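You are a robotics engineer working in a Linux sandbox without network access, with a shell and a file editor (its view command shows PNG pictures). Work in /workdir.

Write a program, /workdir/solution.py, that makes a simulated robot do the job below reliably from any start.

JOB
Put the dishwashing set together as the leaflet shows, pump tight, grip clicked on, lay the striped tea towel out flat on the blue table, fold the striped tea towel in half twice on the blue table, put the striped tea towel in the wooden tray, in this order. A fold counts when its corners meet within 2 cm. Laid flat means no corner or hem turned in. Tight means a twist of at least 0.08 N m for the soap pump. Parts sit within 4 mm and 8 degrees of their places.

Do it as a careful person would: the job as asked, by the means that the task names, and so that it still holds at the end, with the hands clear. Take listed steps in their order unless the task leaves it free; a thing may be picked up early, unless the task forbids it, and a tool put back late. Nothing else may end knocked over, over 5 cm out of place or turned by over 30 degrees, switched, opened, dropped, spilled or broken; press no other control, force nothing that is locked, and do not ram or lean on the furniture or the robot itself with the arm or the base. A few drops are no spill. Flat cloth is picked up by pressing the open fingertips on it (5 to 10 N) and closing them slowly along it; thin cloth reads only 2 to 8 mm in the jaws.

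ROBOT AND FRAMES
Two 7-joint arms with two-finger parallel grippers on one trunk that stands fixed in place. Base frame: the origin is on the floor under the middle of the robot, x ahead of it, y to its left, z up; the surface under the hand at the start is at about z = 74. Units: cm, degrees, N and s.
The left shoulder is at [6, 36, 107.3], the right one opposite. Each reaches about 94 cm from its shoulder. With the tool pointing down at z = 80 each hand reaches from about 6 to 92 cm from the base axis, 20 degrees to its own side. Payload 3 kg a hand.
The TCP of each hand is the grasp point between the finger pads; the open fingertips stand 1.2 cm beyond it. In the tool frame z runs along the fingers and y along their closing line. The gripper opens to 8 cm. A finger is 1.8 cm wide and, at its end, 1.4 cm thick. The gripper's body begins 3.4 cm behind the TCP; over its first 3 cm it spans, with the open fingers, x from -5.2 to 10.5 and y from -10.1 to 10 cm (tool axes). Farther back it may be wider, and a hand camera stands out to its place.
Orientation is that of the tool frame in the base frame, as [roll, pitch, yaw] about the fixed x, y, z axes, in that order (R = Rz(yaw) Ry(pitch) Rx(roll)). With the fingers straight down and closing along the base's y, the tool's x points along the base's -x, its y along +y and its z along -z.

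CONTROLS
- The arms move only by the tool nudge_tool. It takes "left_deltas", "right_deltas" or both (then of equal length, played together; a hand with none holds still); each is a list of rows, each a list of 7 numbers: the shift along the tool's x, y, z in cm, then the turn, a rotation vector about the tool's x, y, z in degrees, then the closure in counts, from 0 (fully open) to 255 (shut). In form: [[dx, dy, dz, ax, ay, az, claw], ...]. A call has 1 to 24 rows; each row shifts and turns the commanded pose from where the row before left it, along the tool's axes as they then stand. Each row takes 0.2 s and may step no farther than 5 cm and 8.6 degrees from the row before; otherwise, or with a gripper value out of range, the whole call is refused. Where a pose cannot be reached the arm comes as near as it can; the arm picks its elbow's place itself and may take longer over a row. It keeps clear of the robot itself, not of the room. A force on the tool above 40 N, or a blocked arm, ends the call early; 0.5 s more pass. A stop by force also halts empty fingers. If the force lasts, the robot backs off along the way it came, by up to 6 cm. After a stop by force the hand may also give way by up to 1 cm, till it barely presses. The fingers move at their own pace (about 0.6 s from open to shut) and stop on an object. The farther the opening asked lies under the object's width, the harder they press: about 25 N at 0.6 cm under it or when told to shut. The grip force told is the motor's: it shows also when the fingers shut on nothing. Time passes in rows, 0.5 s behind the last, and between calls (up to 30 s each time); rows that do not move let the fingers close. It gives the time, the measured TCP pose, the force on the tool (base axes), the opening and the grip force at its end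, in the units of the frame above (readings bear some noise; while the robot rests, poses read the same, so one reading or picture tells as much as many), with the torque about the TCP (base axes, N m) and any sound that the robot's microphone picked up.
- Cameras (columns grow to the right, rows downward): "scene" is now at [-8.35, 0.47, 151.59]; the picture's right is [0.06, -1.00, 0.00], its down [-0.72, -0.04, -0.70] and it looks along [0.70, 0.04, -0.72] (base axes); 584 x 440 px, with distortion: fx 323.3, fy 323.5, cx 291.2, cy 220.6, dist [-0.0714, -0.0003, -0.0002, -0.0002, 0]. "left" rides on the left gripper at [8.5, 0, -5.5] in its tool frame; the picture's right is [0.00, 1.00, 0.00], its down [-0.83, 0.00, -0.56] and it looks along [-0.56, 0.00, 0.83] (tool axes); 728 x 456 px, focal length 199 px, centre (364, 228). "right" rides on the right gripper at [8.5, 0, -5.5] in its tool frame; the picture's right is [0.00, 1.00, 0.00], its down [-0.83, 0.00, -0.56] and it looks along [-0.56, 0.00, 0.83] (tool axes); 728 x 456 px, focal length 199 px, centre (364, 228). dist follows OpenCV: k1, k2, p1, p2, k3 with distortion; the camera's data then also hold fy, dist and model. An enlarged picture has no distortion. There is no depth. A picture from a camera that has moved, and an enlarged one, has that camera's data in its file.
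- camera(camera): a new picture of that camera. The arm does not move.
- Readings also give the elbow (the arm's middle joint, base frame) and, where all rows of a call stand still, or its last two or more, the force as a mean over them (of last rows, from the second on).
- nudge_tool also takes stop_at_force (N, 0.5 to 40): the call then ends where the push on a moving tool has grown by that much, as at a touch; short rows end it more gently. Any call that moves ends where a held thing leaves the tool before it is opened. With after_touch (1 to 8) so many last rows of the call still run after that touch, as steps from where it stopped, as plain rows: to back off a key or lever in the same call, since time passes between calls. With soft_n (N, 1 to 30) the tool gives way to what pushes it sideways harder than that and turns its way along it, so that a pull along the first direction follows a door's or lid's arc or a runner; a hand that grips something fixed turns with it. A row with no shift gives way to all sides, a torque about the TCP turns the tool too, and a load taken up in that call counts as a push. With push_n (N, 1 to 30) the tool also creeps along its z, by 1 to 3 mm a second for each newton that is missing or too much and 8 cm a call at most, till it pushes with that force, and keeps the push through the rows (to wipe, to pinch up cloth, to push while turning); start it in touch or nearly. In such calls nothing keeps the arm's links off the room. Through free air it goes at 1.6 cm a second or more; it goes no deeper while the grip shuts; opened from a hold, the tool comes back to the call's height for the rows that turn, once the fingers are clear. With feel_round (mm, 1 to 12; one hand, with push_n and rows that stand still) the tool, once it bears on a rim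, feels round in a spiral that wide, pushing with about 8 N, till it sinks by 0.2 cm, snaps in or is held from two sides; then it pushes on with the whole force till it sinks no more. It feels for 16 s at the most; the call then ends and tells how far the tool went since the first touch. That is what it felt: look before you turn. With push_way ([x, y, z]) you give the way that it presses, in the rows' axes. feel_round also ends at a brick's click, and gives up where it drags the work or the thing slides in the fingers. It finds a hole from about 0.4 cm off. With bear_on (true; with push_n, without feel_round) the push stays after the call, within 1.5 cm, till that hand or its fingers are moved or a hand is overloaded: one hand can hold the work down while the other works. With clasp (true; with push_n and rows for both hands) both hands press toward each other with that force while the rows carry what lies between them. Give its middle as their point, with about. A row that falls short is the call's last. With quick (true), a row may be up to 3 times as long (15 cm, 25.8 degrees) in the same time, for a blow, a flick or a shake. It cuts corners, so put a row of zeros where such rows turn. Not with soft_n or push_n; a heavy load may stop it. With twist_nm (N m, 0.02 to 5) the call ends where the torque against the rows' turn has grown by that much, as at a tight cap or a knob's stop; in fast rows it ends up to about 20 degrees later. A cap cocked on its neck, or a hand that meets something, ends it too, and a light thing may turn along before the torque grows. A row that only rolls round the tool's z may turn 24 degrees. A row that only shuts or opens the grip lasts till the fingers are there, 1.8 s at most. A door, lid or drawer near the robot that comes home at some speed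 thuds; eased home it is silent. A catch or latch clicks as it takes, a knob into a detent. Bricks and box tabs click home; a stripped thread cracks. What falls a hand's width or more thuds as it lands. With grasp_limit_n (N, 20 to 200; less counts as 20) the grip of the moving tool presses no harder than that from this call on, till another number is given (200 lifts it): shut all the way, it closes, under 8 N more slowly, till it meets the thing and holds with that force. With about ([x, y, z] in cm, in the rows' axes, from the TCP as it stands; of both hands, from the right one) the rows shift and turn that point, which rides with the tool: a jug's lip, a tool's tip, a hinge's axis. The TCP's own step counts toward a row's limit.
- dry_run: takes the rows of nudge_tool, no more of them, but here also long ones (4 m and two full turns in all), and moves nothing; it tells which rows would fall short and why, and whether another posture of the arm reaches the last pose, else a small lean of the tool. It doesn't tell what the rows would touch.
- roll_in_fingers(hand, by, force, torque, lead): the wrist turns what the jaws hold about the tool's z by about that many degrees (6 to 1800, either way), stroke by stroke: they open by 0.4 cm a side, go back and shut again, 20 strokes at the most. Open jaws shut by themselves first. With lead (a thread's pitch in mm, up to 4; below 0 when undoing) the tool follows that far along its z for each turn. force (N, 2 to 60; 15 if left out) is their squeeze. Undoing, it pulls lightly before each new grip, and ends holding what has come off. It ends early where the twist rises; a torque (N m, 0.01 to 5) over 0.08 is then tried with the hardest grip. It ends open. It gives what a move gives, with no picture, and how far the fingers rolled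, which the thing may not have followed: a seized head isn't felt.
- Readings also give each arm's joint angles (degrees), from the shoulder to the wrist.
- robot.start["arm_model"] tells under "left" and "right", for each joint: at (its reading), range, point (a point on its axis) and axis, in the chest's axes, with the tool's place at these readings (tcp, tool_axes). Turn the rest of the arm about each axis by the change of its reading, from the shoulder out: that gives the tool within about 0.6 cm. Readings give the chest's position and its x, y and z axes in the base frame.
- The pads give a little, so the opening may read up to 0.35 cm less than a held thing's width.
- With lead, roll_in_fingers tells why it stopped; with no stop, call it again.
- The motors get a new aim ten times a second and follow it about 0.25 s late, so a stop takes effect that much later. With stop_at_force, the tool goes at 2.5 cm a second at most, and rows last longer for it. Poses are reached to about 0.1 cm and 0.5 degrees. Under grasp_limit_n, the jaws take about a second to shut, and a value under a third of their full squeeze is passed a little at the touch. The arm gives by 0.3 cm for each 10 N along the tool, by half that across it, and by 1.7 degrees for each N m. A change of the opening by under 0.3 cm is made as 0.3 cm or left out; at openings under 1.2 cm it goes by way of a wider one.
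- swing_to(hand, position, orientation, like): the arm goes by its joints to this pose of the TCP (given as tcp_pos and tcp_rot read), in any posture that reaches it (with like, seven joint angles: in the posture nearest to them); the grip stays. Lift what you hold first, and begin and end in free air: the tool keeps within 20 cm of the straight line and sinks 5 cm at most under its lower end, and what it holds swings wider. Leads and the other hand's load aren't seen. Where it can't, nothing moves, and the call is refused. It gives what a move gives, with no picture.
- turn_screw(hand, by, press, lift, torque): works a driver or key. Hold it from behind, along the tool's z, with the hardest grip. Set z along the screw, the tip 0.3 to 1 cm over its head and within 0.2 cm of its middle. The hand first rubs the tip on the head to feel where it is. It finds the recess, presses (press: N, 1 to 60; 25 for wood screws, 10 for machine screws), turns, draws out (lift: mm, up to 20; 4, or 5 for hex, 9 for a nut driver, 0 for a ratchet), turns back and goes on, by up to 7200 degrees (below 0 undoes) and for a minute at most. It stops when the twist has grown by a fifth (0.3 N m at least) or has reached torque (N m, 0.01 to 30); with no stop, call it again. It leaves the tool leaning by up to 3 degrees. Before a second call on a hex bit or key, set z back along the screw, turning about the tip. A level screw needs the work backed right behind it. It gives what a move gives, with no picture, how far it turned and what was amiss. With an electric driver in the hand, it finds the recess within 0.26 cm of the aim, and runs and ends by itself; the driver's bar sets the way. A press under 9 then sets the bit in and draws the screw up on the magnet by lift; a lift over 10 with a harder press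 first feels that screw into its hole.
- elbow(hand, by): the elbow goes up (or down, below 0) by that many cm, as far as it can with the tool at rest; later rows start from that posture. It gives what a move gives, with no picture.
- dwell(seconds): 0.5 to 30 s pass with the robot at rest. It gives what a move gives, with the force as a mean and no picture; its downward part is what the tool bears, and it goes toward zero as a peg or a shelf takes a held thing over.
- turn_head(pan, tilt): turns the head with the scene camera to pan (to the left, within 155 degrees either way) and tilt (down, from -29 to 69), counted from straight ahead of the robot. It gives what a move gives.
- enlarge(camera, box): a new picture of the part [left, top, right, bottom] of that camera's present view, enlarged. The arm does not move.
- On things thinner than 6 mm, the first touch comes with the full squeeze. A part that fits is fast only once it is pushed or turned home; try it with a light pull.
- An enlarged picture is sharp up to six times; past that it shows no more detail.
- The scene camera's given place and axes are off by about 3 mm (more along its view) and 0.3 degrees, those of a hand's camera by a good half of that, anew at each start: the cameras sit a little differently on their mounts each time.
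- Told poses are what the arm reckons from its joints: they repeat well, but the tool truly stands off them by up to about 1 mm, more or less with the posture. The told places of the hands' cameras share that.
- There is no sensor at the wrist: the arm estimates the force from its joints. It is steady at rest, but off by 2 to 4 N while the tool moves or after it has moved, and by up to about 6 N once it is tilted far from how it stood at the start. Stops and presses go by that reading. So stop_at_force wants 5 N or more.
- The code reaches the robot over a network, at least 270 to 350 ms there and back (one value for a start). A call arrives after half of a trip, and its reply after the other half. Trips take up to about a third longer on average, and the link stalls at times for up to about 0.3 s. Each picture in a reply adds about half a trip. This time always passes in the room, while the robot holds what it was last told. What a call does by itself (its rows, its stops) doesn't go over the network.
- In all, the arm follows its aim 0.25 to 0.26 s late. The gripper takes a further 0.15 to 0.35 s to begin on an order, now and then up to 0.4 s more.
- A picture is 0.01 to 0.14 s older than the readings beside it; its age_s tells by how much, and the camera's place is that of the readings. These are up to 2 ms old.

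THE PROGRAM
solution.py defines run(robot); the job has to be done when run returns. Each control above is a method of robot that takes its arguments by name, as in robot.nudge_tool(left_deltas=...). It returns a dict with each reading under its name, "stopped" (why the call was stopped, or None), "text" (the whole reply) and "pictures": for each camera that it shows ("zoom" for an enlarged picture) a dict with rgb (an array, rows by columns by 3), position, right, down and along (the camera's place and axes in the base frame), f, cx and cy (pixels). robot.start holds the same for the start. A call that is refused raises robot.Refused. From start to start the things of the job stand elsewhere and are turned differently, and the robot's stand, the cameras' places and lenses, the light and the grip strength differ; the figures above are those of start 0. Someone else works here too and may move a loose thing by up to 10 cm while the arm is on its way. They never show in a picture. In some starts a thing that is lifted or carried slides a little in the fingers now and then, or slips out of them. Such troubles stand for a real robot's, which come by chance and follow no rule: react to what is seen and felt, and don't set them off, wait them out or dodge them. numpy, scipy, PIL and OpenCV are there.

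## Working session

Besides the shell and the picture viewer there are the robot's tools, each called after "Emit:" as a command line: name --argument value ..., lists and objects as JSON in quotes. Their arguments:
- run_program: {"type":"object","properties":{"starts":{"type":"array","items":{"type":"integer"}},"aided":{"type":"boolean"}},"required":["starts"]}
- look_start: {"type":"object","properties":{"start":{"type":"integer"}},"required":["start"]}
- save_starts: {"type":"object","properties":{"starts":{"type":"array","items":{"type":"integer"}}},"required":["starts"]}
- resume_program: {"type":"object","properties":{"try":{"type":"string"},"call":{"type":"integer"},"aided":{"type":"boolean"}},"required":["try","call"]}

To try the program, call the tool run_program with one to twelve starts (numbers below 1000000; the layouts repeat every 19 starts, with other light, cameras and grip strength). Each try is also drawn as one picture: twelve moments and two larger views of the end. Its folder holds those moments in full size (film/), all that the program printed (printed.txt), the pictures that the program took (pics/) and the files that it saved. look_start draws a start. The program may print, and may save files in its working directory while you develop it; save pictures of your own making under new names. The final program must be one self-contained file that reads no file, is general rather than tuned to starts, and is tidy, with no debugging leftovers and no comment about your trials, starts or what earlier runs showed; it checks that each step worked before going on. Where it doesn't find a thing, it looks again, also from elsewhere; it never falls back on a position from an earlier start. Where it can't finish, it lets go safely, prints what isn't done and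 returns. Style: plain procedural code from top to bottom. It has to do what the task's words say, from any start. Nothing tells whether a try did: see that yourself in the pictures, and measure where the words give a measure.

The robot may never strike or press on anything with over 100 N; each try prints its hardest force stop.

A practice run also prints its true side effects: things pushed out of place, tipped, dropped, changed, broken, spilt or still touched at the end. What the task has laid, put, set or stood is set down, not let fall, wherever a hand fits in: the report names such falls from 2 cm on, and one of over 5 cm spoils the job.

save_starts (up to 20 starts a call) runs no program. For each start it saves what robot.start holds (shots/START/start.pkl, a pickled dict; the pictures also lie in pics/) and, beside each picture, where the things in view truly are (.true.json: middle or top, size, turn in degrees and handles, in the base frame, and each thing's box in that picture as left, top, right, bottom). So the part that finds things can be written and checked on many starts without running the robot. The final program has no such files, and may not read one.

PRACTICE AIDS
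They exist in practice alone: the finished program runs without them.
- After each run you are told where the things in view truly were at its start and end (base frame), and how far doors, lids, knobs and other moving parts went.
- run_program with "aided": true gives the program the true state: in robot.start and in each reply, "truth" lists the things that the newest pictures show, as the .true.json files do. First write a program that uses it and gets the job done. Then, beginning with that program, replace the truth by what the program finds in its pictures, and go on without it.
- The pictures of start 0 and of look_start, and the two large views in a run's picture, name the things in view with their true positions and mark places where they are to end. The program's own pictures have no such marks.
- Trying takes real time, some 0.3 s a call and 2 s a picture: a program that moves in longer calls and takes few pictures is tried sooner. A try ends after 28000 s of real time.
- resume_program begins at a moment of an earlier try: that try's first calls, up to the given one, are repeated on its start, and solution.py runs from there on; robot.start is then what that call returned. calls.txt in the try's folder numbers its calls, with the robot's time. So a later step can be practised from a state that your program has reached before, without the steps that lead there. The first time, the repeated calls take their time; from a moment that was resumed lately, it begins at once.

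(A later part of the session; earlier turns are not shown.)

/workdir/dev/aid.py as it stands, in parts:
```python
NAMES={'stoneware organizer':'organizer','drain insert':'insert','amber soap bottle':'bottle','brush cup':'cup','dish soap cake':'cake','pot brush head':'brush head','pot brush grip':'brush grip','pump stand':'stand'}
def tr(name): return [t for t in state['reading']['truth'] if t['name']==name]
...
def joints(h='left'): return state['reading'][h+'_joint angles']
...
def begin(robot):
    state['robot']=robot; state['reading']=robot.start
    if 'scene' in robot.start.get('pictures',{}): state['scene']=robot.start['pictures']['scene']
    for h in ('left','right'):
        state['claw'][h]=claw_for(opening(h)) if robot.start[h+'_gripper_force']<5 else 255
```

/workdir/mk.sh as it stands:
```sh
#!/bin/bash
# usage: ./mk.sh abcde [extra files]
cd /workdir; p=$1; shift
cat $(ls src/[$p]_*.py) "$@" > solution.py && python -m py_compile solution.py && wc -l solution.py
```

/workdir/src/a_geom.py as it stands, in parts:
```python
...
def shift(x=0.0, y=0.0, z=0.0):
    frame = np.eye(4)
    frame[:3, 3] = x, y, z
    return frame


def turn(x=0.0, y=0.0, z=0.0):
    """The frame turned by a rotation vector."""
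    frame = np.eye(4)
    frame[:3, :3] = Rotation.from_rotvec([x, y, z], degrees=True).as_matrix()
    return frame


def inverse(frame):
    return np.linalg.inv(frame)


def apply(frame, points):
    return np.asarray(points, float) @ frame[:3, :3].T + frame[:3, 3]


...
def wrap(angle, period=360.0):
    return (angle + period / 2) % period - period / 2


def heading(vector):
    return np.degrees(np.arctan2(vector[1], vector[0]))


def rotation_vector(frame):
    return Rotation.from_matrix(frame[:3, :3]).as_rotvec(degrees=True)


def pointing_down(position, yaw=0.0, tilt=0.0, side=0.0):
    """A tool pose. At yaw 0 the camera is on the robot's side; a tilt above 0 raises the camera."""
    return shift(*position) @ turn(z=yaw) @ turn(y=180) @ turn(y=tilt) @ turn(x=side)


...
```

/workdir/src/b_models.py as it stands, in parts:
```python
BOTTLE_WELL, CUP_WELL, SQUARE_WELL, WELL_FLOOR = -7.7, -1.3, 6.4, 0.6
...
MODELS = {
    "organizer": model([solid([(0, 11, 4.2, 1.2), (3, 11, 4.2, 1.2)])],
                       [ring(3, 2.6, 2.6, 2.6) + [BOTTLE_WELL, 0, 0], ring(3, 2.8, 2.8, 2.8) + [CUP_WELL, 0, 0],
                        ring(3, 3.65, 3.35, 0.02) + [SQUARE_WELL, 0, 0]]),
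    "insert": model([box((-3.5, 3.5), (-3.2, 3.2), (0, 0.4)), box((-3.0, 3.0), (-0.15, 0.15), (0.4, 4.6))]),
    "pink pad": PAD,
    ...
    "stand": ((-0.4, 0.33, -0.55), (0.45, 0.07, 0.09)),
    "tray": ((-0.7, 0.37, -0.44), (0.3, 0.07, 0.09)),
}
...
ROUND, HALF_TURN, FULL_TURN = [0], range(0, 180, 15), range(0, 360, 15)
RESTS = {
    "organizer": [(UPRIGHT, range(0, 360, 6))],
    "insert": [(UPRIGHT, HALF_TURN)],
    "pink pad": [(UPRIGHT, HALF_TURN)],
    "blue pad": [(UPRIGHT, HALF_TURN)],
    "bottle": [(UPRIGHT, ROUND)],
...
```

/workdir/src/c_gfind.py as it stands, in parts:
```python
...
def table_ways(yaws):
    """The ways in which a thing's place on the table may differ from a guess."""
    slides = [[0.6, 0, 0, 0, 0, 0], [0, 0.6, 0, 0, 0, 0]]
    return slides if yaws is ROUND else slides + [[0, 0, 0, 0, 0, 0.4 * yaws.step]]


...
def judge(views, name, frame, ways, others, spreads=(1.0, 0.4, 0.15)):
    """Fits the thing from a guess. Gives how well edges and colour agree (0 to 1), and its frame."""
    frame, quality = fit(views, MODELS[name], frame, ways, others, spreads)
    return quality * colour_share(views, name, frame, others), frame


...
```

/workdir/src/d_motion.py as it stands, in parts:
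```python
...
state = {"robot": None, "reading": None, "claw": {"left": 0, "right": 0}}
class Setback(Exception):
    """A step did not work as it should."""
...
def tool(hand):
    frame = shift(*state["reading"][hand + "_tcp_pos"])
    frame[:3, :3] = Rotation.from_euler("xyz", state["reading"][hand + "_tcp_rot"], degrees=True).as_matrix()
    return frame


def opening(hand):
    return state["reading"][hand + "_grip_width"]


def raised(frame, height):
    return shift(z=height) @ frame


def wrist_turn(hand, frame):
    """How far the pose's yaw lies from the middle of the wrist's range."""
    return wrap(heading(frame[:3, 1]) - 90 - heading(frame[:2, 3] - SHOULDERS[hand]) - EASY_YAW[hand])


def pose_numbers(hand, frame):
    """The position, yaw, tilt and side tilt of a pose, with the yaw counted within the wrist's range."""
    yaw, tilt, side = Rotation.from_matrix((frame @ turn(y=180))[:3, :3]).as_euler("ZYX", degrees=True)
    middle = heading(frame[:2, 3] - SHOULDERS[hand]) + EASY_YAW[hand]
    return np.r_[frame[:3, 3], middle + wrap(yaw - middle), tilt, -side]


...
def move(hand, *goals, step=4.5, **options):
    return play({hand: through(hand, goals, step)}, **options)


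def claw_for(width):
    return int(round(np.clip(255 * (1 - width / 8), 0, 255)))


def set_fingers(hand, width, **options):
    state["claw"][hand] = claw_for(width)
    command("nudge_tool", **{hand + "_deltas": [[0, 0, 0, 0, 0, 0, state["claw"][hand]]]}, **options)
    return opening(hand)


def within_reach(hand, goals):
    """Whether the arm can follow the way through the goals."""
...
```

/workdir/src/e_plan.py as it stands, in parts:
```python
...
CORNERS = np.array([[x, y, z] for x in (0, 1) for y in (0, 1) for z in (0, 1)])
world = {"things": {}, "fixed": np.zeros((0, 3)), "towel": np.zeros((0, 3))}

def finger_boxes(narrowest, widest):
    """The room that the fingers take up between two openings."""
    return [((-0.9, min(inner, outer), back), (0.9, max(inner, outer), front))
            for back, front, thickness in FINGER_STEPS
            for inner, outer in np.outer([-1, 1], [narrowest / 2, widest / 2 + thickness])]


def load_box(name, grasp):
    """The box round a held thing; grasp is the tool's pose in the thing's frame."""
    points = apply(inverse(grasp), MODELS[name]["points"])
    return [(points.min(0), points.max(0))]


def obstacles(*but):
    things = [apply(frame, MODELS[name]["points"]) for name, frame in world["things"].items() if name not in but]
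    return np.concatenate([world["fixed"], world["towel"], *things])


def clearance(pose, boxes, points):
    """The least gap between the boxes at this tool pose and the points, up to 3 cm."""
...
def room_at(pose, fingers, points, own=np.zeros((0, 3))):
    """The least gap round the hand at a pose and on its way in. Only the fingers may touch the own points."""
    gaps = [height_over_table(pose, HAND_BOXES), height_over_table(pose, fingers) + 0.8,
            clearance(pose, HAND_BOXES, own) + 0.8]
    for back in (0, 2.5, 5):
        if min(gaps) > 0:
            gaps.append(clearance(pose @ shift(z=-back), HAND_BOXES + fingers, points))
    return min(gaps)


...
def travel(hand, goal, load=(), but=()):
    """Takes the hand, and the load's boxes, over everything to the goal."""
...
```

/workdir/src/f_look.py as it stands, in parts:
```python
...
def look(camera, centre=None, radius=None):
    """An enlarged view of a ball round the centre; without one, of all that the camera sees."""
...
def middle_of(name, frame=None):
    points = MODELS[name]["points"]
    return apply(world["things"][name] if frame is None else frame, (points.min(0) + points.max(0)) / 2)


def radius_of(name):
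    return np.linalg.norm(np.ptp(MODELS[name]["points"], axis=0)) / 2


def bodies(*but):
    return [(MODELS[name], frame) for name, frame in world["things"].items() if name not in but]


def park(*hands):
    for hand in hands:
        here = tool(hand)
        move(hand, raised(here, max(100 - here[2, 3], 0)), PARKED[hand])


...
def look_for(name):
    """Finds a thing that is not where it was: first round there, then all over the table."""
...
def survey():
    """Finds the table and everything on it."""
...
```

```bash
cd /workdir && python - <<'EOF'
s=open('src/b_models.py').read()
s=s.replace('''    "tray": ((-0.7''','''    "yellow": ((-0.35, 0.37, -1.25), (0.35, 0.06, 0.2)),
    "tray": ((-0.7''')
open('src/b_models.py','w').write(s)
s=open('src/e_plan.py').read()
s=s.replace('for back in (0, 2.5, 5):','for back in (0, 2.5, 5, 7.5):').replace('"fixed": np.zeros((0, 3)), ','"table": None, ').replace('[world["fixed"], world["towel"], *things]','[world["towel"], *things]')
open('src/e_plan.py','w').write(s)
EOF
cat > src/g_take.py <<'EOF'
# ---------------------------------------------------------------- taking and carrying parts (left hand)

ANY_YAW = range(0, 360, 10)
STAND_OFF = 7.0

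# How each part is held: the heights of the grasp point in its frame, its width there, the tool's yaws and tilts.
HOLDS = {
    "insert": ((3.7, 4.6), 0.3, (0, 180), (0, 15, -15, 30, -30)),
    "pink pad": ((4.3, 5.2), 6.4, (90, 270), (0, 15, -15, 30, -30)),
    "blue pad": ((4.3, 5.2), 6.4, (90, 270), (0, 15, -15, 30, -30)),
    "bottle": ((7.3,), 4.8, ANY_YAW, (0, 15, -15)),
    "pump": ((1.1,), 3.6, ANY_YAW, (-55, -62, -70, -78, 78, 70)),
    "cup": ((3.1,), 5.2, ANY_YAW, (0, 12, -12)),
    "cake": ((1.95,), 4.2, ANY_YAW, (0, 12, -12)),
    "brush head": ((3.3,), 4.0, ANY_YAW, (0, 15, -15)),
    "brush grip": ((2.9,), 3.6, ANY_YAW, (0, 15, -15)),
}


def gape(name, margin):
    return min(HOLDS[name][1] + 2 * margin, 8.0)


def own_points(names):
    return np.concatenate([np.zeros((0, 3))] + [apply(world["things"][name], MODELS[name]["points"]) for name in names])


def roomy(poses, name, margin, touched):
    """The tool poses that leave room round the hand, best first, each (merit, pose). The fingers may meet the touched things."""
    fingers = finger_boxes(HOLDS[name][1], gape(name, margin))
    points, own, rated = obstacles(name, *touched), own_points(touched), []
    for pose in poses:
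        if abs(wrist_turn("left", pose)) < 140 and pose[2, 2] < -0.15:
            room = room_at(pose, fingers, points, own)
            if room > 0.25:
                rated.append((min(room, 1.3) - abs(wrist_turn("left", pose)) / 400 - abs(pose[2, 1]), pose))
    return sorted(rated, key=lambda option: -option[0])


def first_in_reach(rated):
    """The best of the rated poses that the arm can get to."""
    for merit, pose in rated[:8]:
        above = pose @ shift(z=-STAND_OFF)
        if within_reach("left", [raised(above, max(tool("left")[2, 3] - above[2, 3], 0)), above, pose]):
            return merit, pose
    return None


def spares_spout(grasp):
    points = MODELS["pump"]["points"]
    return clearance(grasp, finger_boxes(3.6, gape("pump", 0.8)), points[points[:, 2] > 3]) > 0.25


def plan_carry(name, kinds, seat, under):
    """The tool poses for taking the part and for putting it on the seat, or None. Grasps of one kind suit the seat alike."""
    options = []
    for rank, grasps in enumerate(kinds):
        takes = roomy([world["things"][name] @ grasp for grasp in grasps if name != "pump" or spares_spout(grasp)], name, 0.8, [name])
        puts = takes and roomy([seat @ grasp for grasp in grasps], name, 0.4, under)
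        if puts:
            options.append((takes[0][0] + puts[0][0] - 0.1 * rank, takes, puts))
            if options[-1][0] > 1.8:
                break
    for _, takes, puts in sorted(options, key=lambda option: -option[0]):
        take, put = first_in_reach(takes), first_in_reach(puts)
        if take and put:
            note("plan", name, take, put)
            return take[1], put[1]
    return None


def is_round(name):
    frame = world["things"][name]
    return RESTS[name][0][1] is ROUND and frame[2, 2] > 0.9


def still_there(name):
    """Looks at a thing from where the left hand is, and notes its place exactly if it is about where it was."""
    view = look("left", middle_of(name), radius_of(name) + 1.5)
    ways = table_ways(ROUND if is_round(name) else RESTS[name][0][1])
    score, frame = judge([view], name, world["things"][name], ways, bodies(name), (1.0, 0.5, 0.2, 0.1))
    note("recheck", name, score, frame)
    if score > FOUND:
        world["things"][name] = frame
    return score > FOUND


def approach(name, choose):
    """Brings the open hand before the part, wherever it is by then. Gives the poses for taking and putting it."""
    for _ in range(5):
        take, put = choose()
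        planned = world["things"][name]
        state["claw"]["left"] = claw_for(gape(name, 0.8))
        travel("left", take @ shift(z=-STAND_OFF))
        if not still_there(name):
            look_for(name)
            continue
        corrected = world["things"][name] @ inverse(planned) @ take
        if np.linalg.norm(corrected[:3, 3] - take[:3, 3]) < 0.5:
            return corrected, put
    raise Setback(f"the {name} did not stay in one place")


def grip_part(name, take):
    """Goes in from the stand-off and shuts the fingers. Gives the part's frame in the tool's."""
    move("left", take @ shift(z=-STAND_OFF + 1))
    if move("left", take, step=0.5, stop_at_force=10):
        move("left", tool("left") @ shift(z=-STAND_OFF))
        raise Setback(f"the hand met something on its way to the {name}")
    held = inverse(tool("left")) @ world["things"][name]
    grasp_point = apply(inverse(world["things"][name]), take[:3, 3])
    width = set_fingers("left", 0, grasp_limit_n=30)
    note("grip", name)
    if not max(HOLDS[name][1] - 0.6, 0.1) < width < HOLDS[name][1] + 0.3:
        let_go(name, 0.8)
        raise Setback(f"the fingers shut to {width} cm on the {name}")
    return shift(y=-apply(held, grasp_point)[1]) @ held


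def let_go(name, margin=0.4):
    set_fingers("left", gape(name, margin))
    move("left", tool("left") @ shift(z=-2), step=1.0)
    move("left", tool("left") @ shift(z=2 - STAND_OFF))


def holds(name):
    return opening("left") > max(HOLDS[name][1] - 1.0, 0.1)


def carry(name, held, goal):
    """Lifts the part and takes it over everything to the tool pose."""
    move("left", raised(tool("left"), 1.5), step=0.75)
    try:
        travel("left", goal, load_box(name, inverse(held)), [name])
    finally:
        world["things"][name] = tool("left") @ held
    if not holds(name):
        raise Setback(f"the {name} slipped out of the fingers")


def held_now(name, held, view):
    """The part's frame in the tool's, as the view shows it: it may have slid along the pads or turned between them."""
    hand = tool("left")
    frame = hand @ held
    spin = hand[:3, 1] * 5
    ways = [[*0.3 * hand[:3, 0], 0, 0, 0], [*0.3 * hand[:3, 2], 0, 0, 0], [*np.cross(np.radians(spin), frame[:3, 3] - hand[:3, 3]), *spin]]
    kept = judge([view], name, frame, ways, [], (0.1,))
    slid = max((judge([view], name, frame, ways, [], (spread, 0.6, 0.25, 0.1)) for spread in (1, 2, 3)), key=lambda match: match[0])
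    note("held", name, held, kept, slid)
    return inverse(hand) @ (slid if slid[0] > kept[0] + 0.08 else kept)[1]


EOF
cat > src/h_set.py <<'EOF'
# ---------------------------------------------------------------- the dishwashing set

# Each part's seat in the organizer's frame; the height of the rim that it has to pass; how far over its seat the
# fingers, which do not fit in with it, let it go; and the things under it.
SEATS = {
    "insert": ((SQUARE_WELL, 0, WELL_FLOOR), 3.0, 0.0, ["organizer"]),
    "pink pad": ((SQUARE_WELL, 1.7, WELL_FLOOR + 0.4), 5.2, 0.0, ["organizer", "insert"]),
    "blue pad": ((SQUARE_WELL, -1.7, WELL_FLOOR + 0.4), 6.0, 0.0, ["organizer", "insert"]),
    "bottle": ((BOTTLE_WELL, 0, WELL_FLOOR), 3.0, 0.0, ["organizer"]),
    "pump": ((BOTTLE_WELL, 0, WELL_FLOOR + 9.6), 17.8, 0.0, ["bottle"]),
    "cup": ((CUP_WELL, 0, WELL_FLOOR), 3.0, 0.6, ["organizer"]),
    "cake": ((CUP_WELL, 0, WELL_FLOOR + 0.3), 3.5, 1.9, ["organizer", "cup"]),
    "brush head": ((CUP_WELL, 0, WELL_FLOOR + 1.5), 3.5, 0.0, ["cup", "cake"]),
    "brush grip": ((CUP_WELL, 0, WELL_FLOOR + 5.1), 6.7, 0.0, ["brush head"]),
}


def seat_of(name):
    return world["things"]["organizer"] @ shift(*SEATS[name][0])


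def grasp_kinds(name):
    heights, _, yaws, tilts = HOLDS[name]
    if name == "pump" and world["things"]["pump"][2, 2] > 0.9:
        heights, tilts = (1.95,), (0,)
    return [[pointing_down([0, 0, height], yaw, tilt) for yaw in yaws] for tilt in tilts for height in heights]


def plan_seating(name):
    plan = plan_carry(name, grasp_kinds(name), raised(seat_of(name), SEATS[name][2]), SEATS[name][3])
    if plan is None:
        raise Setback(f"the hand has no room to take the {name} to its place")
    return plan


def over_seat(name, held, put):
    """The tool pose nearest to put in which the held part is in line with its seat, where it is let go."""
    seat = raised(seat_of(name), SEATS[name][2])
    yaw = heading((inverse(seat) @ put @ held)[:2, 1]) - 90
    return seat @ turn(z=yaw if HOLDS[name][2] is ANY_YAW else 180 * round(yaw / 180)) @ inverse(held)


def bring_to_seat(name):
    """Takes the part and lowers it on to its seat. It is still held then."""
    take, put = approach(name, lambda: plan_seating(name))
    held = grip_part(name, take)
    depth = SEATS[name][1] - SEATS[name][0][2] - SEATS[name][2]
    carry(name, held, raised(over_seat(name, held, put), depth + 2.5))
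    for attempt in range(3):
        view = look("left", (middle_of(name) + seat_of(name)[:3, 3]) / 2, 9)
        held = held_now(name, held, view)
        world["things"][name] = tool("left") @ held
        score, frame = judge([view], "organizer", world["things"]["organizer"], table_ways(range(0, 360, 6)), bodies("organizer"), (0.6, 0.3, 0.1))
        note("target", "organizer", score, frame)
        world["things"]["organizer"] = frame
        goal = over_seat(name, held, put)
        move("left", raised(goal, depth + 0.8), step=1.0)
        move("left", raised(goal, depth + 0.4), step=0.4)
        note("above", name)
        move("left", raised(goal, 0.05), step=0.25, stop_at_force=6)
        short = tool("left")[2, 3] - goal[2, 3]
        world["things"][name] = tool("left") @ held
        note("lowered", name, short)
        if short < max(min(depth / 2, 1.1), 0.4) or name == "brush grip":
            return held
        move("left", raised(goal, depth + 2.5), step=1.0)
    raise Setback(f"the {name} did not go into its place")


EOF
cat >> dev/aid.py <<'EOF'
TRUE={v:k for k,v in NAMES.items()}; TRUE.update({'pink pad':'scouring pad','blue pad':'scouring pad','pump':'soap pump','tray':'wooden tray'})
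VERB={'find':0,'recheck':0,'plan':0,'grip':0,'above':0}
def truth_of(name,frame):
    c=middle_of(name,frame); T=[t for t in state['reading'].get('truth',[]) if t['name']==TRUE.get(name) and 'centre' in t]
    return (min(T,key=lambda t:np.linalg.norm(c-t['centre'])),c) if T else (None,c)
def err(name,frame):
    if frame is None: return 'none'
    t,c=truth_of(name,frame)
    if t is None: return '@'+fmt(c)
    e=c-t['centre']; s='e'+fmt(e)
    if name in('organizer','insert','pink pad','blue pad'): s+=' y%.1f'%wrap(heading(frame[:,0])-t['yaw'],360 if name=='organizer' else 180)
    if t['tilt']>1 : s+=' tilt%d/%d'%(t['tilt'],np.degrees(np.arccos(np.clip(frame[2,2],-1,1))))
    return s
def fmt(a,n=2): return '['+' '.join('%.*f'%(n,x) for x in np.ravel(a))+']'
LOG=open('log.txt','w')
def say(*a):
    LOG.write('%6.1f '%state['reading']['t']+' '.join(str(x) for x in a)+'\n'); LOG.flush()
def sounds():
    r=state['reading']; return {k:v for k,v in r.items() if 'sound' in k or 'heard' in k or 'felt' in k or 'feel' in k} or ''
def note(kind,*a):
    r=state['reading']
    if kind in('find','recheck','target'): say(kind,a[0],'%.2f'%a[1],err(a[0],a[2]))
    elif kind=='calibrate': say(kind,fmt(a[0][2:]),fmt(a[1],3))
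    elif kind=='plan': say(kind,a[0],*['%.2f %s'%(m,fmt(pose_numbers('left',p),0)) for m,p in a[1:]])
    elif kind=='grip': say(kind,a[0],opening('left'),r['left_gripper_force'],'q',fmt(joints(),0))
    elif kind=='held':
        name,held,kept,slid=a; H=tool('left'); d=inverse(H)@slid[1]@inverse(held)
        say(kind,name,'w',opening('left'),'kin',err(name,H@held),'kept %.2f'%kept[0],'slid %.2f'%slid[0],err(name,slid[1]),'d',fmt(d[:3,3]),'%.1f'%rotation_vector(d)[1])
    elif kind in('above','lowered','seated'):
        t,_=truth_of(a[0],world['things'][a[0]]); o=tr('stoneware organizer'); rel=''
        if t and o: rel=fmt(apply(inverse(shift(*o[0]['centre'][:2],74)@turn(z=o[0]['yaw'])),t['centre']))+' yaw %d tilt %d'%(t['yaw']-o[0]['yaw'],t['tilt'])
        say(kind,a[0],*['%.2f'%x for x in a[1:]],rel,'F',r['left_contact_force'],r['stopped'] or '')
    else: say(kind,*a)
_command=command
def command(name,**k):
    r=_command(name,**k)
    extra=[l for l in r.get('text','').split('\n') if any(w in l for w in('sound','heard','click','thud','crack','left the','short'))]
    if extra or (r.get('stopped') and 'stop_at_force' not in k): say('   !',name,r.get('stopped') or '',extra)
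    return r
EOF
cat > dev/e6.py <<'EOF'
def run(robot):
    begin(robot)
    survey()
    for name in ('insert','pink pad','blue pad','bottle','pump','cup','cake','brush head','brush grip'):
        try:
            held=bring_to_seat(name)
            if name=='brush grip':
                for k in range(2):
                    r=command('nudge_tool',left_deltas=[[0,0,0,0,0,0,255]]*8,push_n=15+15*k); note('lowered',name,0); say(r['text'][-600:])
            let_go(name,.8 if name=='pump' else .4)
            if name!='pump': world['things'][name]=seat_of(name)@turn(z=heading((inverse(seat_of(name))@world['things'][name])[:2,0]))
            v=look('left',middle_of(name),7); move('left',tool('left')); note('seated',name)
        except Setback as e:
            say('SETBACK',e)
            if state['claw']['left']==255 and holds(name): break
    park('left'); look('scene',middle_of('organizer'),14)
EOF
./mk.sh a-h dev/aid.py dev/e6.py
```

```text
1091 solution.py
```

Emit:
run_program --starts '[2,5,17]' --aided true

```text
start 2: the program crashed; ended at 61 s after 22 calls; force stops 0; side effects: none; picture: runs/010_start2/film.png
truly, at the start (base frame, cm): stoneware organizer middle [71.3, 22.2, 75.5], turned -100.0 degrees; drain insert middle [56.0, 12.5, 76.3], turned 54.0 degrees; scouring pad middle [44.9, 31.0, 76.5], turned 121.0 degrees; scouring pad middle [50.7, 25.5, 76.5], turned 86.0 degrees; amber soap bottle middle [59.6, 0.3, 79.1], turned -158.0 degrees; brush cup middle [57.9, 24.8, 75.4], turned 114.0 degrees; dish soap cake middle [67.6, -0.1, 74.6], turned 73.0 degrees; pot brush head middle [45.4, 13.6, 76.3], turned 118.0 degrees; soap pump middle [43.0, 43.6, 76.2], turned 127.0 degrees; pot brush grip middle [49.9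, 4.2, 75.8], turned 2.0 degrees; striped tea towel middle [67.2, -18.9, 76.6], its own corners [[68.8, -17.4, 74.6], [80.2, -15.6, 76.6], [68.4, -12.4, 76.0], [52.2, -23.0, 74.4]], 17% lying open; blue table top [69.9, -5.0, 74.0], turned -90.0 degrees; tray top [60.0, -42.0, 74.5], turned -90.0 degrees; pump stand middle [57.5, 34.0, 78.2], turned -90.0 degrees; leaflet middle [89.1, 27.2, 87.3], turned -89.0 degrees; wooden tray middle [60.0, -42.0, 75.1], turned -90.0 degrees
truly, at the end (base frame, cm): stoneware organizer middle [71.3, 22.2, 75.5], turned -100.0 degrees; drain insert middle [56.0, 12.5, 76.3], turned 54.0 degrees; scouring pad middle [44.9, 31.0, 76.5], turned 121.0 degrees; scouring pad middle [50.7, 25.5, 76.5], turned 86.0 degrees; amber soap bottle middle [59.6, 0.3, 79.1], turned -158.0 degrees; brush cup middle [57.9, 24.8, 75.4], turned 114.0 degrees; dish soap cake middle [67.6, -0.1, 74.6], turned 73.0 degrees; pot brush head middle [45.4, 13.6, 76.3], turned 118.0 degrees; soap pump middle [43.0, 43.6, 76.2], turned 127.0 degrees; pot brush grip middle [49.9, 4.2, 75.8], turned 2.0 degrees; striped tea towel middle [67.2, -18.9, 76.6], its own corners [[68.8, -17.4, 74.6], [80.2, -15.6, 76.6], [68.4, -12.4, 76.0], [52.2, -23.0, 74.4]], 17% lying open; blue table top [69.9, -5.0, 74.0], turned -90.0 degrees; tray top [60.0, -42.0, 74.5], turned -90.0 degrees; leaflet middle [89.1, 27.2, 87.3], turned -89.0 degrees; pump stand middle [57.5, 34.0, 78.2], turned -90.0 degrees; post cap middle [70.0, 77.0, 75.1], turned -90.0 degrees
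Traceback (most recent call last):
  File "solution.py", line 1078, in run
    survey()
    ~~~~~~^^
  File "solution.py", line 771, in survey
    look_for(name)
    ~~~~~~~~^^^^^^
  File "solution.py", line 730, in look_for
    raise Setback(f"the {name} was not found")
<run_path>.Setback: the cake was not found

start 5: the program ran to its end; ended at 250 s after 137 calls; force stops 0; side effects: st soap is still touched; picture: runs/010_start5/film.png
truly, at the start (base frame, cm): stoneware organizer middle [61.5, 32.1, 75.5], turned -76.0 degrees; drain insert middle [60.1, 5.3, 76.3], turned 55.0 degrees; scouring pad middle [52.7, 47.8, 76.5], turned -7.0 degrees; scouring pad middle [36.2, 34.3, 76.5], turned 120.0 degrees; amber soap bottle middle [47.6, 30.0, 79.1], turned -81.0 degrees; brush cup middle [45.3, 54.6, 75.4], turned -76.0 degrees; dish soap cake middle [49.4, 11.0, 74.6], turned 120.0 degrees; pot brush head middle [39.0, 2.0, 76.3], turned 55.0 degrees; soap pump middle [46.2, 39.8, 81.5], turned -89.0 degrees; pot brush grip middle [50.8, 20.6, 75.8], turned -172.0 degrees; striped tea towel middle [56.4, -10.0, 76.6], its own corners [[58.9, -8.7, 74.4], [70.2, -6.3, 75.8], [55.7, -4.3, 76.8], [48.8, -19.1, 74.1]], 17% lying open; blue table top [59.9, 0.0, 74.0], turned -90.0 degrees; tray top [50.0, -37.0, 74.5], turned -90.0 degrees; pump stand middle [47.1, 39.8, 78.2], turned -89.0 degrees; leaflet middle [80.2, 28.7, 87.3], turned -90.0 degrees
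truly, at the end (base frame, cm): stoneware organizer middle [61.5, 32.1, 75.5], turned -76.0 degrees; drain insert middle [63.0, 25.9, 77.3], turned 104.0 degrees; scouring pad middle [52.6, 47.8, 76.5], turned -7.0 degrees; scouring pad middle [36.2, 34.3, 76.5], turned 120.0 degrees; amber soap bottle middle [59.6, 39.5, 80.1], turned -77.0 degrees; brush cup middle [61.3, 33.3, 76.4], turned -71.0 degrees; dish soap cake middle [30.2, 61.8, 110.7], turned -170.0 degrees; pot brush head middle [39.0, 2.0, 76.3], turned 55.0 degrees; soap pump middle [58.6, 39.6, 83.0], turned -95.0 degrees; pot brush grip middle [50.8, 20.6, 75.8], turned -172.0 degrees; striped tea towel middle [56.4, -10.0, 76.6], its own corners [[58.9, -8.7, 74.4], [70.2, -6.3, 75.8], [55.7, -4.3, 76.8], [48.8, -19.1, 74.1]], 17% lying open; blue table top [59.9, 0.0, 74.0], turned -90.0 degrees; tray top [50.0, -37.0, 74.5], turned -90.0 degrees; pump stand middle [47.1, 39.8, 78.2], turned -89.0 degrees

start 17: the program ran to its end; ended at 273 s after 147 calls; force stops 0; side effects: none; picture: runs/010_start17/film.png
truly, at the start (base frame, cm): stoneware organizer middle [57.6, 33.3, 75.5], turned -98.0 degrees; drain insert middle [49.2, 13.5, 76.3], turned 77.0 degrees; scouring pad middle [38.2, 11.5, 76.5], turned 115.0 degrees; scouring pad middle [33.7, 26.5, 76.5], turned 155.0 degrees; amber soap bottle middle [45.9, 24.8, 79.1], turned -103.0 degrees; brush cup middle [28.3, 17.5, 75.4], turned 65.0 degrees; dish soap cake middle [38.2, -0.8, 74.6], turned -77.0 degrees; pot brush head middle [59.8, 14.9, 76.3], turned 82.0 degrees; soap pump middle [47.3, 40.7, 76.3], turned 126.0 degrees; pot brush grip middle [37.0, 19.3, 75.8], turned -72.0 degrees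; striped tea towel middle [55.8, -10.2, 76.4], its own corners [[59.5, -12.6, 74.1], [69.9, -7.2, 75.4], [59.7, -3.7, 77.6], [46.7, -16.6, 77.6]], 19% lying open; blue table top [54.9, 0.0, 74.0], turned -90.0 degrees; tray top [45.0, -37.0, 74.5], turned -90.0 degrees; pump stand middle [42.4, 39.1, 78.2], turned -89.0 degrees; wooden tray middle [45.0, -37.0, 75.1], turned -90.0 degrees; leaflet middle [74.9, 31.0, 87.3], turned -90.0 degrees
truly, at the end (base frame, cm): stoneware organizer middle [57.7, 33.3, 75.5], turned -98.0 degrees; drain insert middle [56.8, 26.9, 77.3], turned -98.0 degrees; scouring pad middle [38.2, 11.6, 76.5], turned 116.0 degrees; scouring pad middle [33.6, 26.5, 76.5], turned 156.0 degrees; amber soap bottle middle [58.9, 40.9, 80.1], turned -81.0 degrees; brush cup middle [57.9, 34.6, 76.4], turned 86.0 degrees; dish soap cake middle [58.0, 34.6, 76.0], turned -46.0 degrees; pot brush head middle [58.0, 34.7, 78.9], turned 52.0 degrees; soap pump middle [47.3, 40.7, 76.3], turned 126.0 degrees; pot brush grip middle [58.0, 34.7, 82.1], turned -62.0 degrees; striped tea towel middle [55.8, -10.2, 76.4], its own corners [[59.5, -12.6, 74.1], [69.9, -7.2, 75.4], [59.7, -3.7, 77.6], [46.7, -16.6, 77.6]], 19% lying open; blue table top [54.9, 0.0, 74.0], turned -90.0 degrees; tray top [45.0, -37.0, 74.5], turned -90.0 degrees; pump stand middle [42.4, 39.1, 78.2], turned -89.0 degrees
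```

```bash
cd /workdir; for s in 2 5 17; do echo == $s; cut -c1-260 runs/010_start$s/log.txt; done
```

```text
== 2
   5.5 find tray 0.14 @[76.79 96.16 75.10]
  14.7 find organizer 0.49 e[0.64 3.18 0.00] y-0.5
  14.7 find stand 0.70 @[57.88 34.48 78.25]
  14.7 find pink pad 0.35 e[2.54 2.33 0.00] y-88.4
  14.7 find blue pad 0.75 e[0.59 0.57 0.00] y-1.0
  14.7 find bottle 0.29 e[0.32 118.10 0.00]
  14.7 find cake 0.07 e[-16.93 88.59 0.00]
  14.7 find brush head 0.32 e[26.70 84.32 0.00]
  14.7 find brush grip 0.24 e[21.38 85.53 0.05]
  14.7 find insert 0.29 e[26.66 21.53 0.00] y36.6
  14.7 find cup 0.23 e[23.85 9.38 0.05]
  14.7 find pump 0.39 e[-4.43 5.70 0.03] tilt102/102
  40.5 find bottle 0.27 e[0.17 117.73 0.00]
  43.4 find bottle 0.34 e[0.27 118.23 0.00]
  46.3 find cake 0.00 none
  48.6 find cake 0.01 e[-14.72 92.08 0.00]
  51.7 find cake 0.00 none
  54.2 find cake 0.00 none
  57.2 find cake 0.00 none
  59.9 find cake 0.00 none
== 5
   5.5 find tray 0.74 @[50.28 -36.62 75.10]
  14.4 find organizer 0.67 e[0.26 0.18 0.00] y0.3
  14.4 find stand 0.50 @[47.31 40.01 78.25]
  14.4 find pink pad 0.88 e[0.24 0.21 0.00] y-0.6
  14.4 find blue pad 0.78 e[0.26 0.26 0.00] y0.3
  14.4 find bottle 0.51 e[0.25 0.24 0.00]
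  14.4 find cake 0.88 e[0.23 0.28 0.00]
  14.4 find brush head 0.75 e[0.27 0.25 0.00]
  14.4 find brush grip 0.69 e[0.30 0.28 0.05]
  14.4 find insert 0.66 e[0.21 0.27 0.00] y-0.6
  14.4 find cup 0.47 e[0.37 -0.08 0.05]
  14.4 find pump 0.47 e[0.18 0.26 0.00]
  54.0 calibrate [0.23 -0.20 -0.13] [0.005]
  54.0 plan insert 1.17 [60 6 78 -126 -0 -0] 1.13 [63 26 78 -76 -0 -0]
  63.6 recheck insert 0.62 e[-0.06 0.06 0.00] y-0.4
  69.9 grip insert 0.28 30.9 q [10 41 20 109 -23 34 -81]
  74.0 held insert w 0.28 kin e[-0.02 0.02 -0.01] y-0.4 kept 0.49 slid 0.48 e[-0.01 0.01 0.02] y-0.4 d [0.00 -0.00 -0.03] -0.5
  74.0 target organizer 0.72 e[-0.09 0.02 0.00] y0.1
  77.0 above insert [6.28 -0.02 5.80] yaw 180 tilt 0 F [0.4, -1.9, -0.1] 
  80.3 lowered insert 0.43 [6.35 -0.14 3.30] yaw 180 tilt 0 F [0.3, 0.6, 0.6] stopped in row 12 (left hand): the force on the tool changed by as much as was asked; the commanded pose now lies on the row's line, as far along as the tool got
  86.0 seated insert [6.38 -0.04 3.30] yaw 180 tilt 0 F [0.9, 0.1, -0.3] 
  86.0 plan pink pad 1.11 [36 35 78 29 -0 -0] 1.13 [65 26 79 14 0 -0]
  90.7 recheck pink pad 0.78 e[-0.04 -0.01 0.00] y0.3
  97.5 grip pink pad 3.37 28.0 q [-4 8 1 170 -22 1 50]
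 102.1 SETBACK the fingers shut to 3.37 cm on the pink pad
 102.1 plan blue pad 1.13 [53 48 78 -97 -0 -0] 1.13 [61 26 79 14 0 -0]
 107.7 recheck blue pad 0.80 e[-0.08 -0.01 0.00] y0.2
 114.8 grip blue pad 3.34 28.0 q [-10 23 -3 140 5 18 -115]
 119.1 SETBACK the fingers shut to 3.34 cm on the blue pad
 119.1 plan bottle 1.29 [48 30 81 -50 -0 -0] 1.29 [60 40 82 -46 0 -0]
 122.7 recheck bottle 0.42 e[-0.08 0.00 0.00]
 129.7 grip bottle 4.73 30.4 q [2 12 6 152 -4 16 -38]
 133.3 held bottle w 4.73 kin e[-0.08 0.06 0.01] kept 0.36 slid 0.43 e[0.10 -0.13 0.34] d [-0.25 0.00 -0.33] -0.5
 133.3 target organizer 0.47 e[-0.12 -0.04 0.00] y0.2
 136.3 above bottle [-7.66 -0.15 8.40] yaw -1 tilt 0 F [-0.8, -0.4, 0.6] 
 139.3 lowered bottle 0.43 [-7.57 -0.17 6.10] yaw -1 tilt 0 F [-0.1, 0.5, 5.8] 
 145.5 seated bottle [-7.57 -0.17 6.10] yaw -1 tilt 0 F [0.6, -0.1, -0.9] 
 145.5 plan pump 0.74 [47 40 84 -37 -0 -0] 1.29 [59 40 86 -46 0 -0]
 148.6 recheck pump 0.41 e[-0.08 -0.02 0.00]
 155.2 grip pump 3.48 31.1 q [-6 5 1 154 -1 21 -45]
 158.7 held pump w 3.48 kin e[-0.01 -0.04 0.02] kept 0.43 slid 0.45 e[0.09 -0.14 -0.10] d [-0.20 0.00 0.14] 1.1
 158.7 target organizer 0.58 e[-0.08 -0.05 0.00] y0.3
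 161.9 above pump [-7.86 -0.93 17.20] yaw -18 tilt 0 F [-0.8, -0.8, 1.7] 
 170.0 lowered pump 0.01 [-7.95 -0.90 9.20] yaw -19 tilt 0 F [-0.7, -0.5, 0.7] 
 175.6 seated pump [-7.98 -1.00 9.00] yaw -19 tilt 0 F [0.0, 0.0, -1.8] 
 175.6 plan cup 1.27 [46 55 77 -30 12 -0] 0.65 [61 33 78 -26 12 -0]
 179.3 recheck cup 0.50 e[0.00 -0.00 0.05]
 186.2 grip cup 5.0 30.9 q [-14 22 -10 143 -16 24 -39]
 191.7 held cup w 5.0 kin e[-0.03 -0.03 0.10] kept 0.44 slid 0.44 e[-0.18 0.05 0.13] d [0.16 -0.00 0.00] 0.5
 191.7 target organizer 0.53 e[0.00 -0.06 0.00] y0.2
 194.8 above cup [-1.21 0.10 4.70] yaw 5 tilt 0 F [-0.1, -0.6, 0.1] 
 196.6 lowered cup 1.64 [-1.24 -0.00 4.20] yaw 5 tilt 0 F [-0.2, -0.3, 0.3] stopped in row 5 (left hand): the force on the tool changed by as much as was asked; the commanded pose now lies on the row's line, as far along as the tool got
 198.0 held cup w 5.0 kin e[-0.17 0.07 0.11] kept 0.40 slid 0.44 e[-0.16 0.06 0.25] d [0.01 -0.00 -0.14] 0.2
 198.0 target organizer 0.55 e[-0.05 -0.05 0.00] y0.2
 201.1 above cup [-1.21 0.10 4.70] yaw 4 tilt 0 F [0.0, 0.0, -0.2] 
 204.2 lowered cup 0.23 [-1.21 0.10 2.70] yaw 5 tilt 1 F [-0.1, -1.0, -0.1] stopped in row 9 (left hand): the force on the tool changed by as much as was asked; the commanded pose now lies on the row's line, as far along as the tool got
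 209.9 seated cup [-1.21 0.10 2.40] yaw 5 tilt 0 F [-0.1, 0.1, -0.2] 
 209.9 plan cake 1.29 [50 11 76 -70 12 -0] 0.74 [61 33 79 -26 12 0]
 213.6 recheck cake 0.69 e[-0.07 0.02 0.00]
 220.4 grip cake 3.93 31.1 q [19 31 11 128 -25 34 -19]
 225.4 held cake w 3.93 kin e[-0.07 0.00 -0.05] kept 0.77 slid 0.76 e[-0.08 0.01 0.02] d [0.06 -0.00 -0.06] -1.1
 225.4 target organizer 0.52 e[-0.05 -0.08 0.00] y0.2
 229.3 above cake [-1.24 -0.00 4.60] yaw 239 tilt 1 F [0.0, -0.9, 1.5] 
 231.0 lowered cake 0.54 [-1.24 -0.00 3.90] yaw 239 tilt 1 F [0.7, 0.2, 2.1] stopped in row 4 (left hand): the force on the tool changed by as much as was asked; the commanded pose now lies on the row's line, as far along as the tool got
 232.4 held cake w 3.93 kin e[-0.03 -0.02 0.07] kept 0.74 slid 0.75 e[-0.05 -0.01 0.09] d [0.04 -0.00 -0.01] -0.6
 232.4 target organizer 0.54 e[-0.06 -0.08 0.00] y0.2
 235.7 above cake [-1.14 -0.02 4.40] yaw 239 tilt 1 F [0.3, -0.1, 0.6] 
 237.4 lowered cake 0.59 [-1.33 0.02 3.90] yaw 240 tilt 1 F [-0.2, 0.2, 2.0] stopped in row 4 (left hand): the force on the tool changed by as much as was asked; the commanded pose now lies on the row's line, as far along as the tool got
 238.8 held cake w 3.93 kin e[-0.06 0.02 0.10] kept 0.75 slid 0.75 e[-0.02 -0.00 0.12] d [-0.03 -0.00 -0.02] -0.4
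 238.8 target organizer 0.54 e[-0.04 -0.08 0.00] y0.3
 242.0 above cake [-1.24 -0.00 4.40] yaw 239 tilt 1 F [-0.5, 0.7, 0.0] 
 243.8 lowered cake 0.61 [-1.14 -0.02 3.90] yaw 239 tilt 1 F [-0.7, -0.5, 2.4] stopped in row 4 (left hand): the force on the tool changed by as much as was asked; the commanded pose now lies on the row's line, as far along as the tool got
 245.2 SETBACK the cake did not go into its place
== 17
   5.5 find tray 0.71 @[44.99 -36.99 75.10]
  14.8 find organizer 0.65 e[0.02 0.04 0.00] y-0.2
  14.8 find stand 0.78 @[42.42 39.23 78.25]
  14.8 find pink pad 0.85 e[0.10 0.10 0.00] y-0.6
  14.8 find blue pad 0.78 e[0.11 0.11 0.00] y-0.7
  14.8 find bottle 0.55 e[0.03 0.08 0.00]
  14.8 find cake 0.78 e[0.10 0.27 0.00]
  14.8 find brush head 0.73 e[0.02 0.17 0.00]
  14.8 find brush grip 0.64 e[0.15 0.07 0.05]
  14.8 find insert 0.67 e[0.13 0.20 0.00] y0.5
  14.8 find cup 0.60 e[0.11 0.07 0.05]
  14.8 find pump 0.47 e[0.07 0.13 -0.02] tilt102/102
  56.1 calibrate [0.19 0.02 -0.21] [0.004]
  56.1 plan insert 1.22 [49 14 79 -103 15 -0] 0.96 [57 27 79 82 15 0]
  65.2 recheck insert 0.68 e[-0.04 0.00 0.00] y0.1
  71.9 grip insert 0.24 33.6 q [21 24 8 134 -36 31 -43]
  80.6 held insert w 0.24 kin e[0.01 -0.04 0.00] y-0.0 kept 0.36 slid 0.45 e[0.05 0.27 -0.32] y-0.0 d [-0.39 0.00 0.23] 0.3
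  80.6 target organizer 0.36 e[-0.04 0.08 0.00] y-0.0
  83.8 above insert [6.69 -0.17 6.00] yaw 0 tilt 0 F [-0.5, 0.0, -0.9] 
  86.8 lowered insert 0.10 [6.46 -0.00 3.30] yaw 0 tilt 0 F [0.1, -1.9, 0.1] 
  92.4 seated insert [6.46 -0.00 3.30] yaw 0 tilt 0 F [0.3, 1.0, -2.1] 
  92.4 plan pink pad 1.03 [34 27 78 -116 15 0] 1.18 [58 27 79 -8 15 -0]
 100.3 recheck pink pad 0.82 e[-0.04 0.02 0.00] y0.3
 107.0 grip pink pad 4.95 11.7 q [12 8 1 165 -75 15 -28]
 111.3 SETBACK the fingers shut to 4.95 cm on the pink pad
 111.3 plan blue pad 0.97 [38 12 79 -156 15 -0] 1.18 [55 27 80 -8 15 -0]
 114.5 recheck blue pad 0.80 e[-0.06 0.04 0.00] y0.4
 122.8 grip blue pad 3.38 23.0 q [27 15 6 151 -65 16 -59]
 126.7 SETBACK the fingers shut to 3.38 cm on the blue pad
 126.7 plan bottle 1.30 [46 25 81 -60 -0 -0] 1.30 [59 41 82 -38 -0 0]
 132.0 recheck bottle 0.49 e[-0.02 0.03 0.00]
 138.9 grip bottle 4.61 27.9 q [14 11 1 153 -1 16 -44]
 142.6 held bottle w 4.61 kin e[-0.09 0.06 -0.04] kept 0.45 slid 0.45 e[0.13 -0.12 0.07] d [-0.48 -0.00 -0.10] 5.2
 142.6 target organizer 0.61 e[-0.06 0.04 0.00] y-0.2
 145.6 above bottle [-7.69 0.13 8.60] yaw 17 tilt 1 F [0.8, -1.6, -2.1] 
 149.1 lowered bottle 0.33 [-7.68 0.03 6.10] yaw 17 tilt 1 F [-1.2, -1.4, -0.3] stopped in row 12 (left hand): the force on the tool changed by as much as was asked; the commanded pose now lies on the row's line, as far along as the tool got
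 154.9 seated bottle [-7.68 0.03 6.10] yaw 17 tilt 0 F [-0.8, -1.5, -0.8] 
 154.9 SETBACK the hand has no room to take the pump to its place
 154.9 plan cup 1.29 [28 18 77 -80 -0 -0] 0.78 [58 35 78 -58 -0 -0]
 159.6 recheck cup 0.52 e[-0.01 0.09 0.05]
 166.5 grip cup 5.15 26.8 q [-92 -17 150 164 77 9 -98]
 172.2 held cup w 5.15 kin e[0.00 0.10 0.00] kept 0.33 slid 0.35 e[-0.08 0.23 0.13] d [0.14 -0.00 -0.13] 0.6
 172.2 target organizer 0.65 e[-0.02 0.05 0.00] y-0.3
 175.3 above cup [-1.22 0.03 4.80] yaw 184 tilt 0 F [-0.3, -0.1, -1.2] 
 178.2 lowered cup 0.12 [-1.32 0.02 2.70] yaw 185 tilt 0 F [-0.7, -0.1, -3.0] stopped in row 9 (left hand): the force on the tool changed by as much as was asked; the commanded pose now lies on the row's line, as far along as the tool got
 183.6 seated cup [-1.32 0.02 2.40] yaw 185 tilt 0 F [-0.7, -1.3, -0.7] 
 183.6 plan cake 1.29 [38 -1 76 -90 -0 -0] 0.91 [58 35 79 -58 -0 -0]
 188.3 recheck cake 0.73 e[-0.10 0.14 0.00]
 194.9 grip cake 3.94 27.0 q [4 37 38 133 -55 27 -3]
 200.5 held cake w 3.94 kin e[-0.03 0.13 0.04] kept 0.71 slid 0.72 e[0.00 0.07 -0.04] d [-0.02 0.00 0.08] -1.8
 200.5 target organizer 0.65 e[-0.05 0.15 0.00] y-0.4
 203.5 above cake [-1.32 0.02 4.60] yaw 53 tilt 1 F [0.3, -1.5, -0.9] 
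 205.5 lowered cake 0.35 [-1.32 0.02 3.80] yaw 53 tilt 1 F [-0.7, -2.5, -0.3] stopped in row 5 (left hand): the force on the tool changed by as much as was asked; the commanded pose now lies on the row's line, as far along as the tool got
 211.1 seated cake [-1.32 0.02 2.00] yaw 52 tilt 0 F [0.5, 0.3, -2.1] 
 211.1 plan brush head 1.21 [60 15 77 -30 0 0] 1.10 [58 35 79 -58 -0 -0]
 214.9 recheck brush head 0.59 e[-0.06 0.09 0.00]
 221.9 grip brush head 3.86 26.9 q [-10 40 30 118 -37 32 17]
 225.9 held brush head w 3.86 kin e[-0.04 0.14 0.01] kept 0.54 slid 0.64 e[0.01 0.07 0.01] d [-0.13 0.00 -0.00] 2.4
 225.9 target organizer 0.64 e[-0.02 0.10 0.00] y-0.4
 229.0 above brush head [-1.32 0.02 6.20] yaw 151 tilt 2 F [-1.0, -2.0, 0.6] 
 231.5 lowered brush head 0.49 [-1.32 0.02 4.90] yaw 151 tilt 1 F [-1.0, -1.5, 1.0] stopped in row 7 (left hand): the force on the tool changed by as much as was asked; the commanded pose now lies on the row's line, as far along as the tool got
 237.2 seated brush head [-1.40 -0.10 4.90] yaw 151 tilt 0 F [-0.6, -0.7, -1.5] 
 237.2 plan brush grip 1.29 [37 19 77 -70 -0 0] 1.27 [58 35 83 -58 0 -0]
 240.6 recheck brush grip 0.66 e[-0.00 0.06 0.05]
 247.7 grip brush grip 3.43 26.6 q [-14 20 29 157 -58 11 1]
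 251.7 held brush grip w 3.43 kin e[-0.01 0.03 0.02] kept 0.60 slid 0.62 e[-0.00 0.02 0.13] d [0.02 0.00 -0.11] -1.7
 251.7 target organizer 0.57 e[-0.04 0.10 0.00] y-0.4
 254.7 above brush grip [-1.32 0.02 8.90] yaw 37 tilt 1 F [-0.1, -1.3, -2.2] 
 256.7 lowered brush grip 0.69 [-1.32 0.02 8.20] yaw 37 tilt 1 F [1.0, -1.6, 0.0] stopped in row 6 (left hand): the force on the tool changed by as much as was asked; the commanded pose now lies on the row's line, as far along as the tool got
 259.1    ! nudge_tool  ['heard: snap']
 259.1 lowered brush grip 0.00 [-1.33 0.12 8.00] yaw 37 tilt 1 F [0.5, -1.7, 14.9] 
 259.1 , -33.5]
left_elbow: [24.39, 44.8, 132.8]
right_tcp_pos: [30.05, -58.07, 112.05]
right_tcp_rot: [180.0, -0.1, 180.0]
right_contact_force: [0.4, 0.8, -0.5]
right_mean force: [0.56, 0.59, -0.39]
right_ft_torque: [0.0, 0.19, 0.11]
right_grip_width: 8.01
right_gripper_force: 0.0
right_joint angles: [-9.2, -48.1, -26.6, 148.8, -20.1, 77.0, -23.0]
right_elbow: [-12.9, -36.7, 133.9]
left joints allow a turn about the tool's z of: [190.0, -220.0]
chest position: [-0.03, -0.01, 107.29]
chest axes: [[1.0, 0.0, 0.0003], [0.0, 1.0, 0.0002], [-0.0003, -0.0002, 1.0]]
head pan, tilt: [-0.8, 53.0]
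heard: snap
 261.5 lowered brush grip 0.00 [-1.34 0.22 8.00] yaw 36 tilt 0 F [0.0, -1.5, 22.7] 
 261.5 -33.9, 31.4, -32.8]
left_elbow: [24.79, 44.8, 132.48]
right_tcp_pos: [30.03, -58.09, 112.05]
right_tcp_rot: [180.0, 0.0, 180.0]
right_contact_force: [0.5, 0.4, -0.2]
right_mean force: [0.55, 0.58, -0.39]
right_ft_torque: [0.05, 0.19, 0.11]
right_grip_width: 8.01
right_gripper_force: 0.2
right_joint angles: [-9.2, -48.1, -26.6, 148.8, -20.1, 77.0, -23.0]
right_elbow: [-12.9, -36.7, 133.9]
left joints allow a turn about the tool's z of: [190.0, -220.0]
chest position: [-0.05, -0.02, 107.29]
chest axes: [[1.0, 0.0, 0.0005], [0.0, 1.0, 0.0003], [-0.0005, -0.0003, 1.0]]
head pan, tilt: [-0.8, 53.0]
 268.5 seated brush grip [-1.43 0.10 8.10] yaw 36 tilt 0 F [-0.3, -2.3, 0.7] 
```

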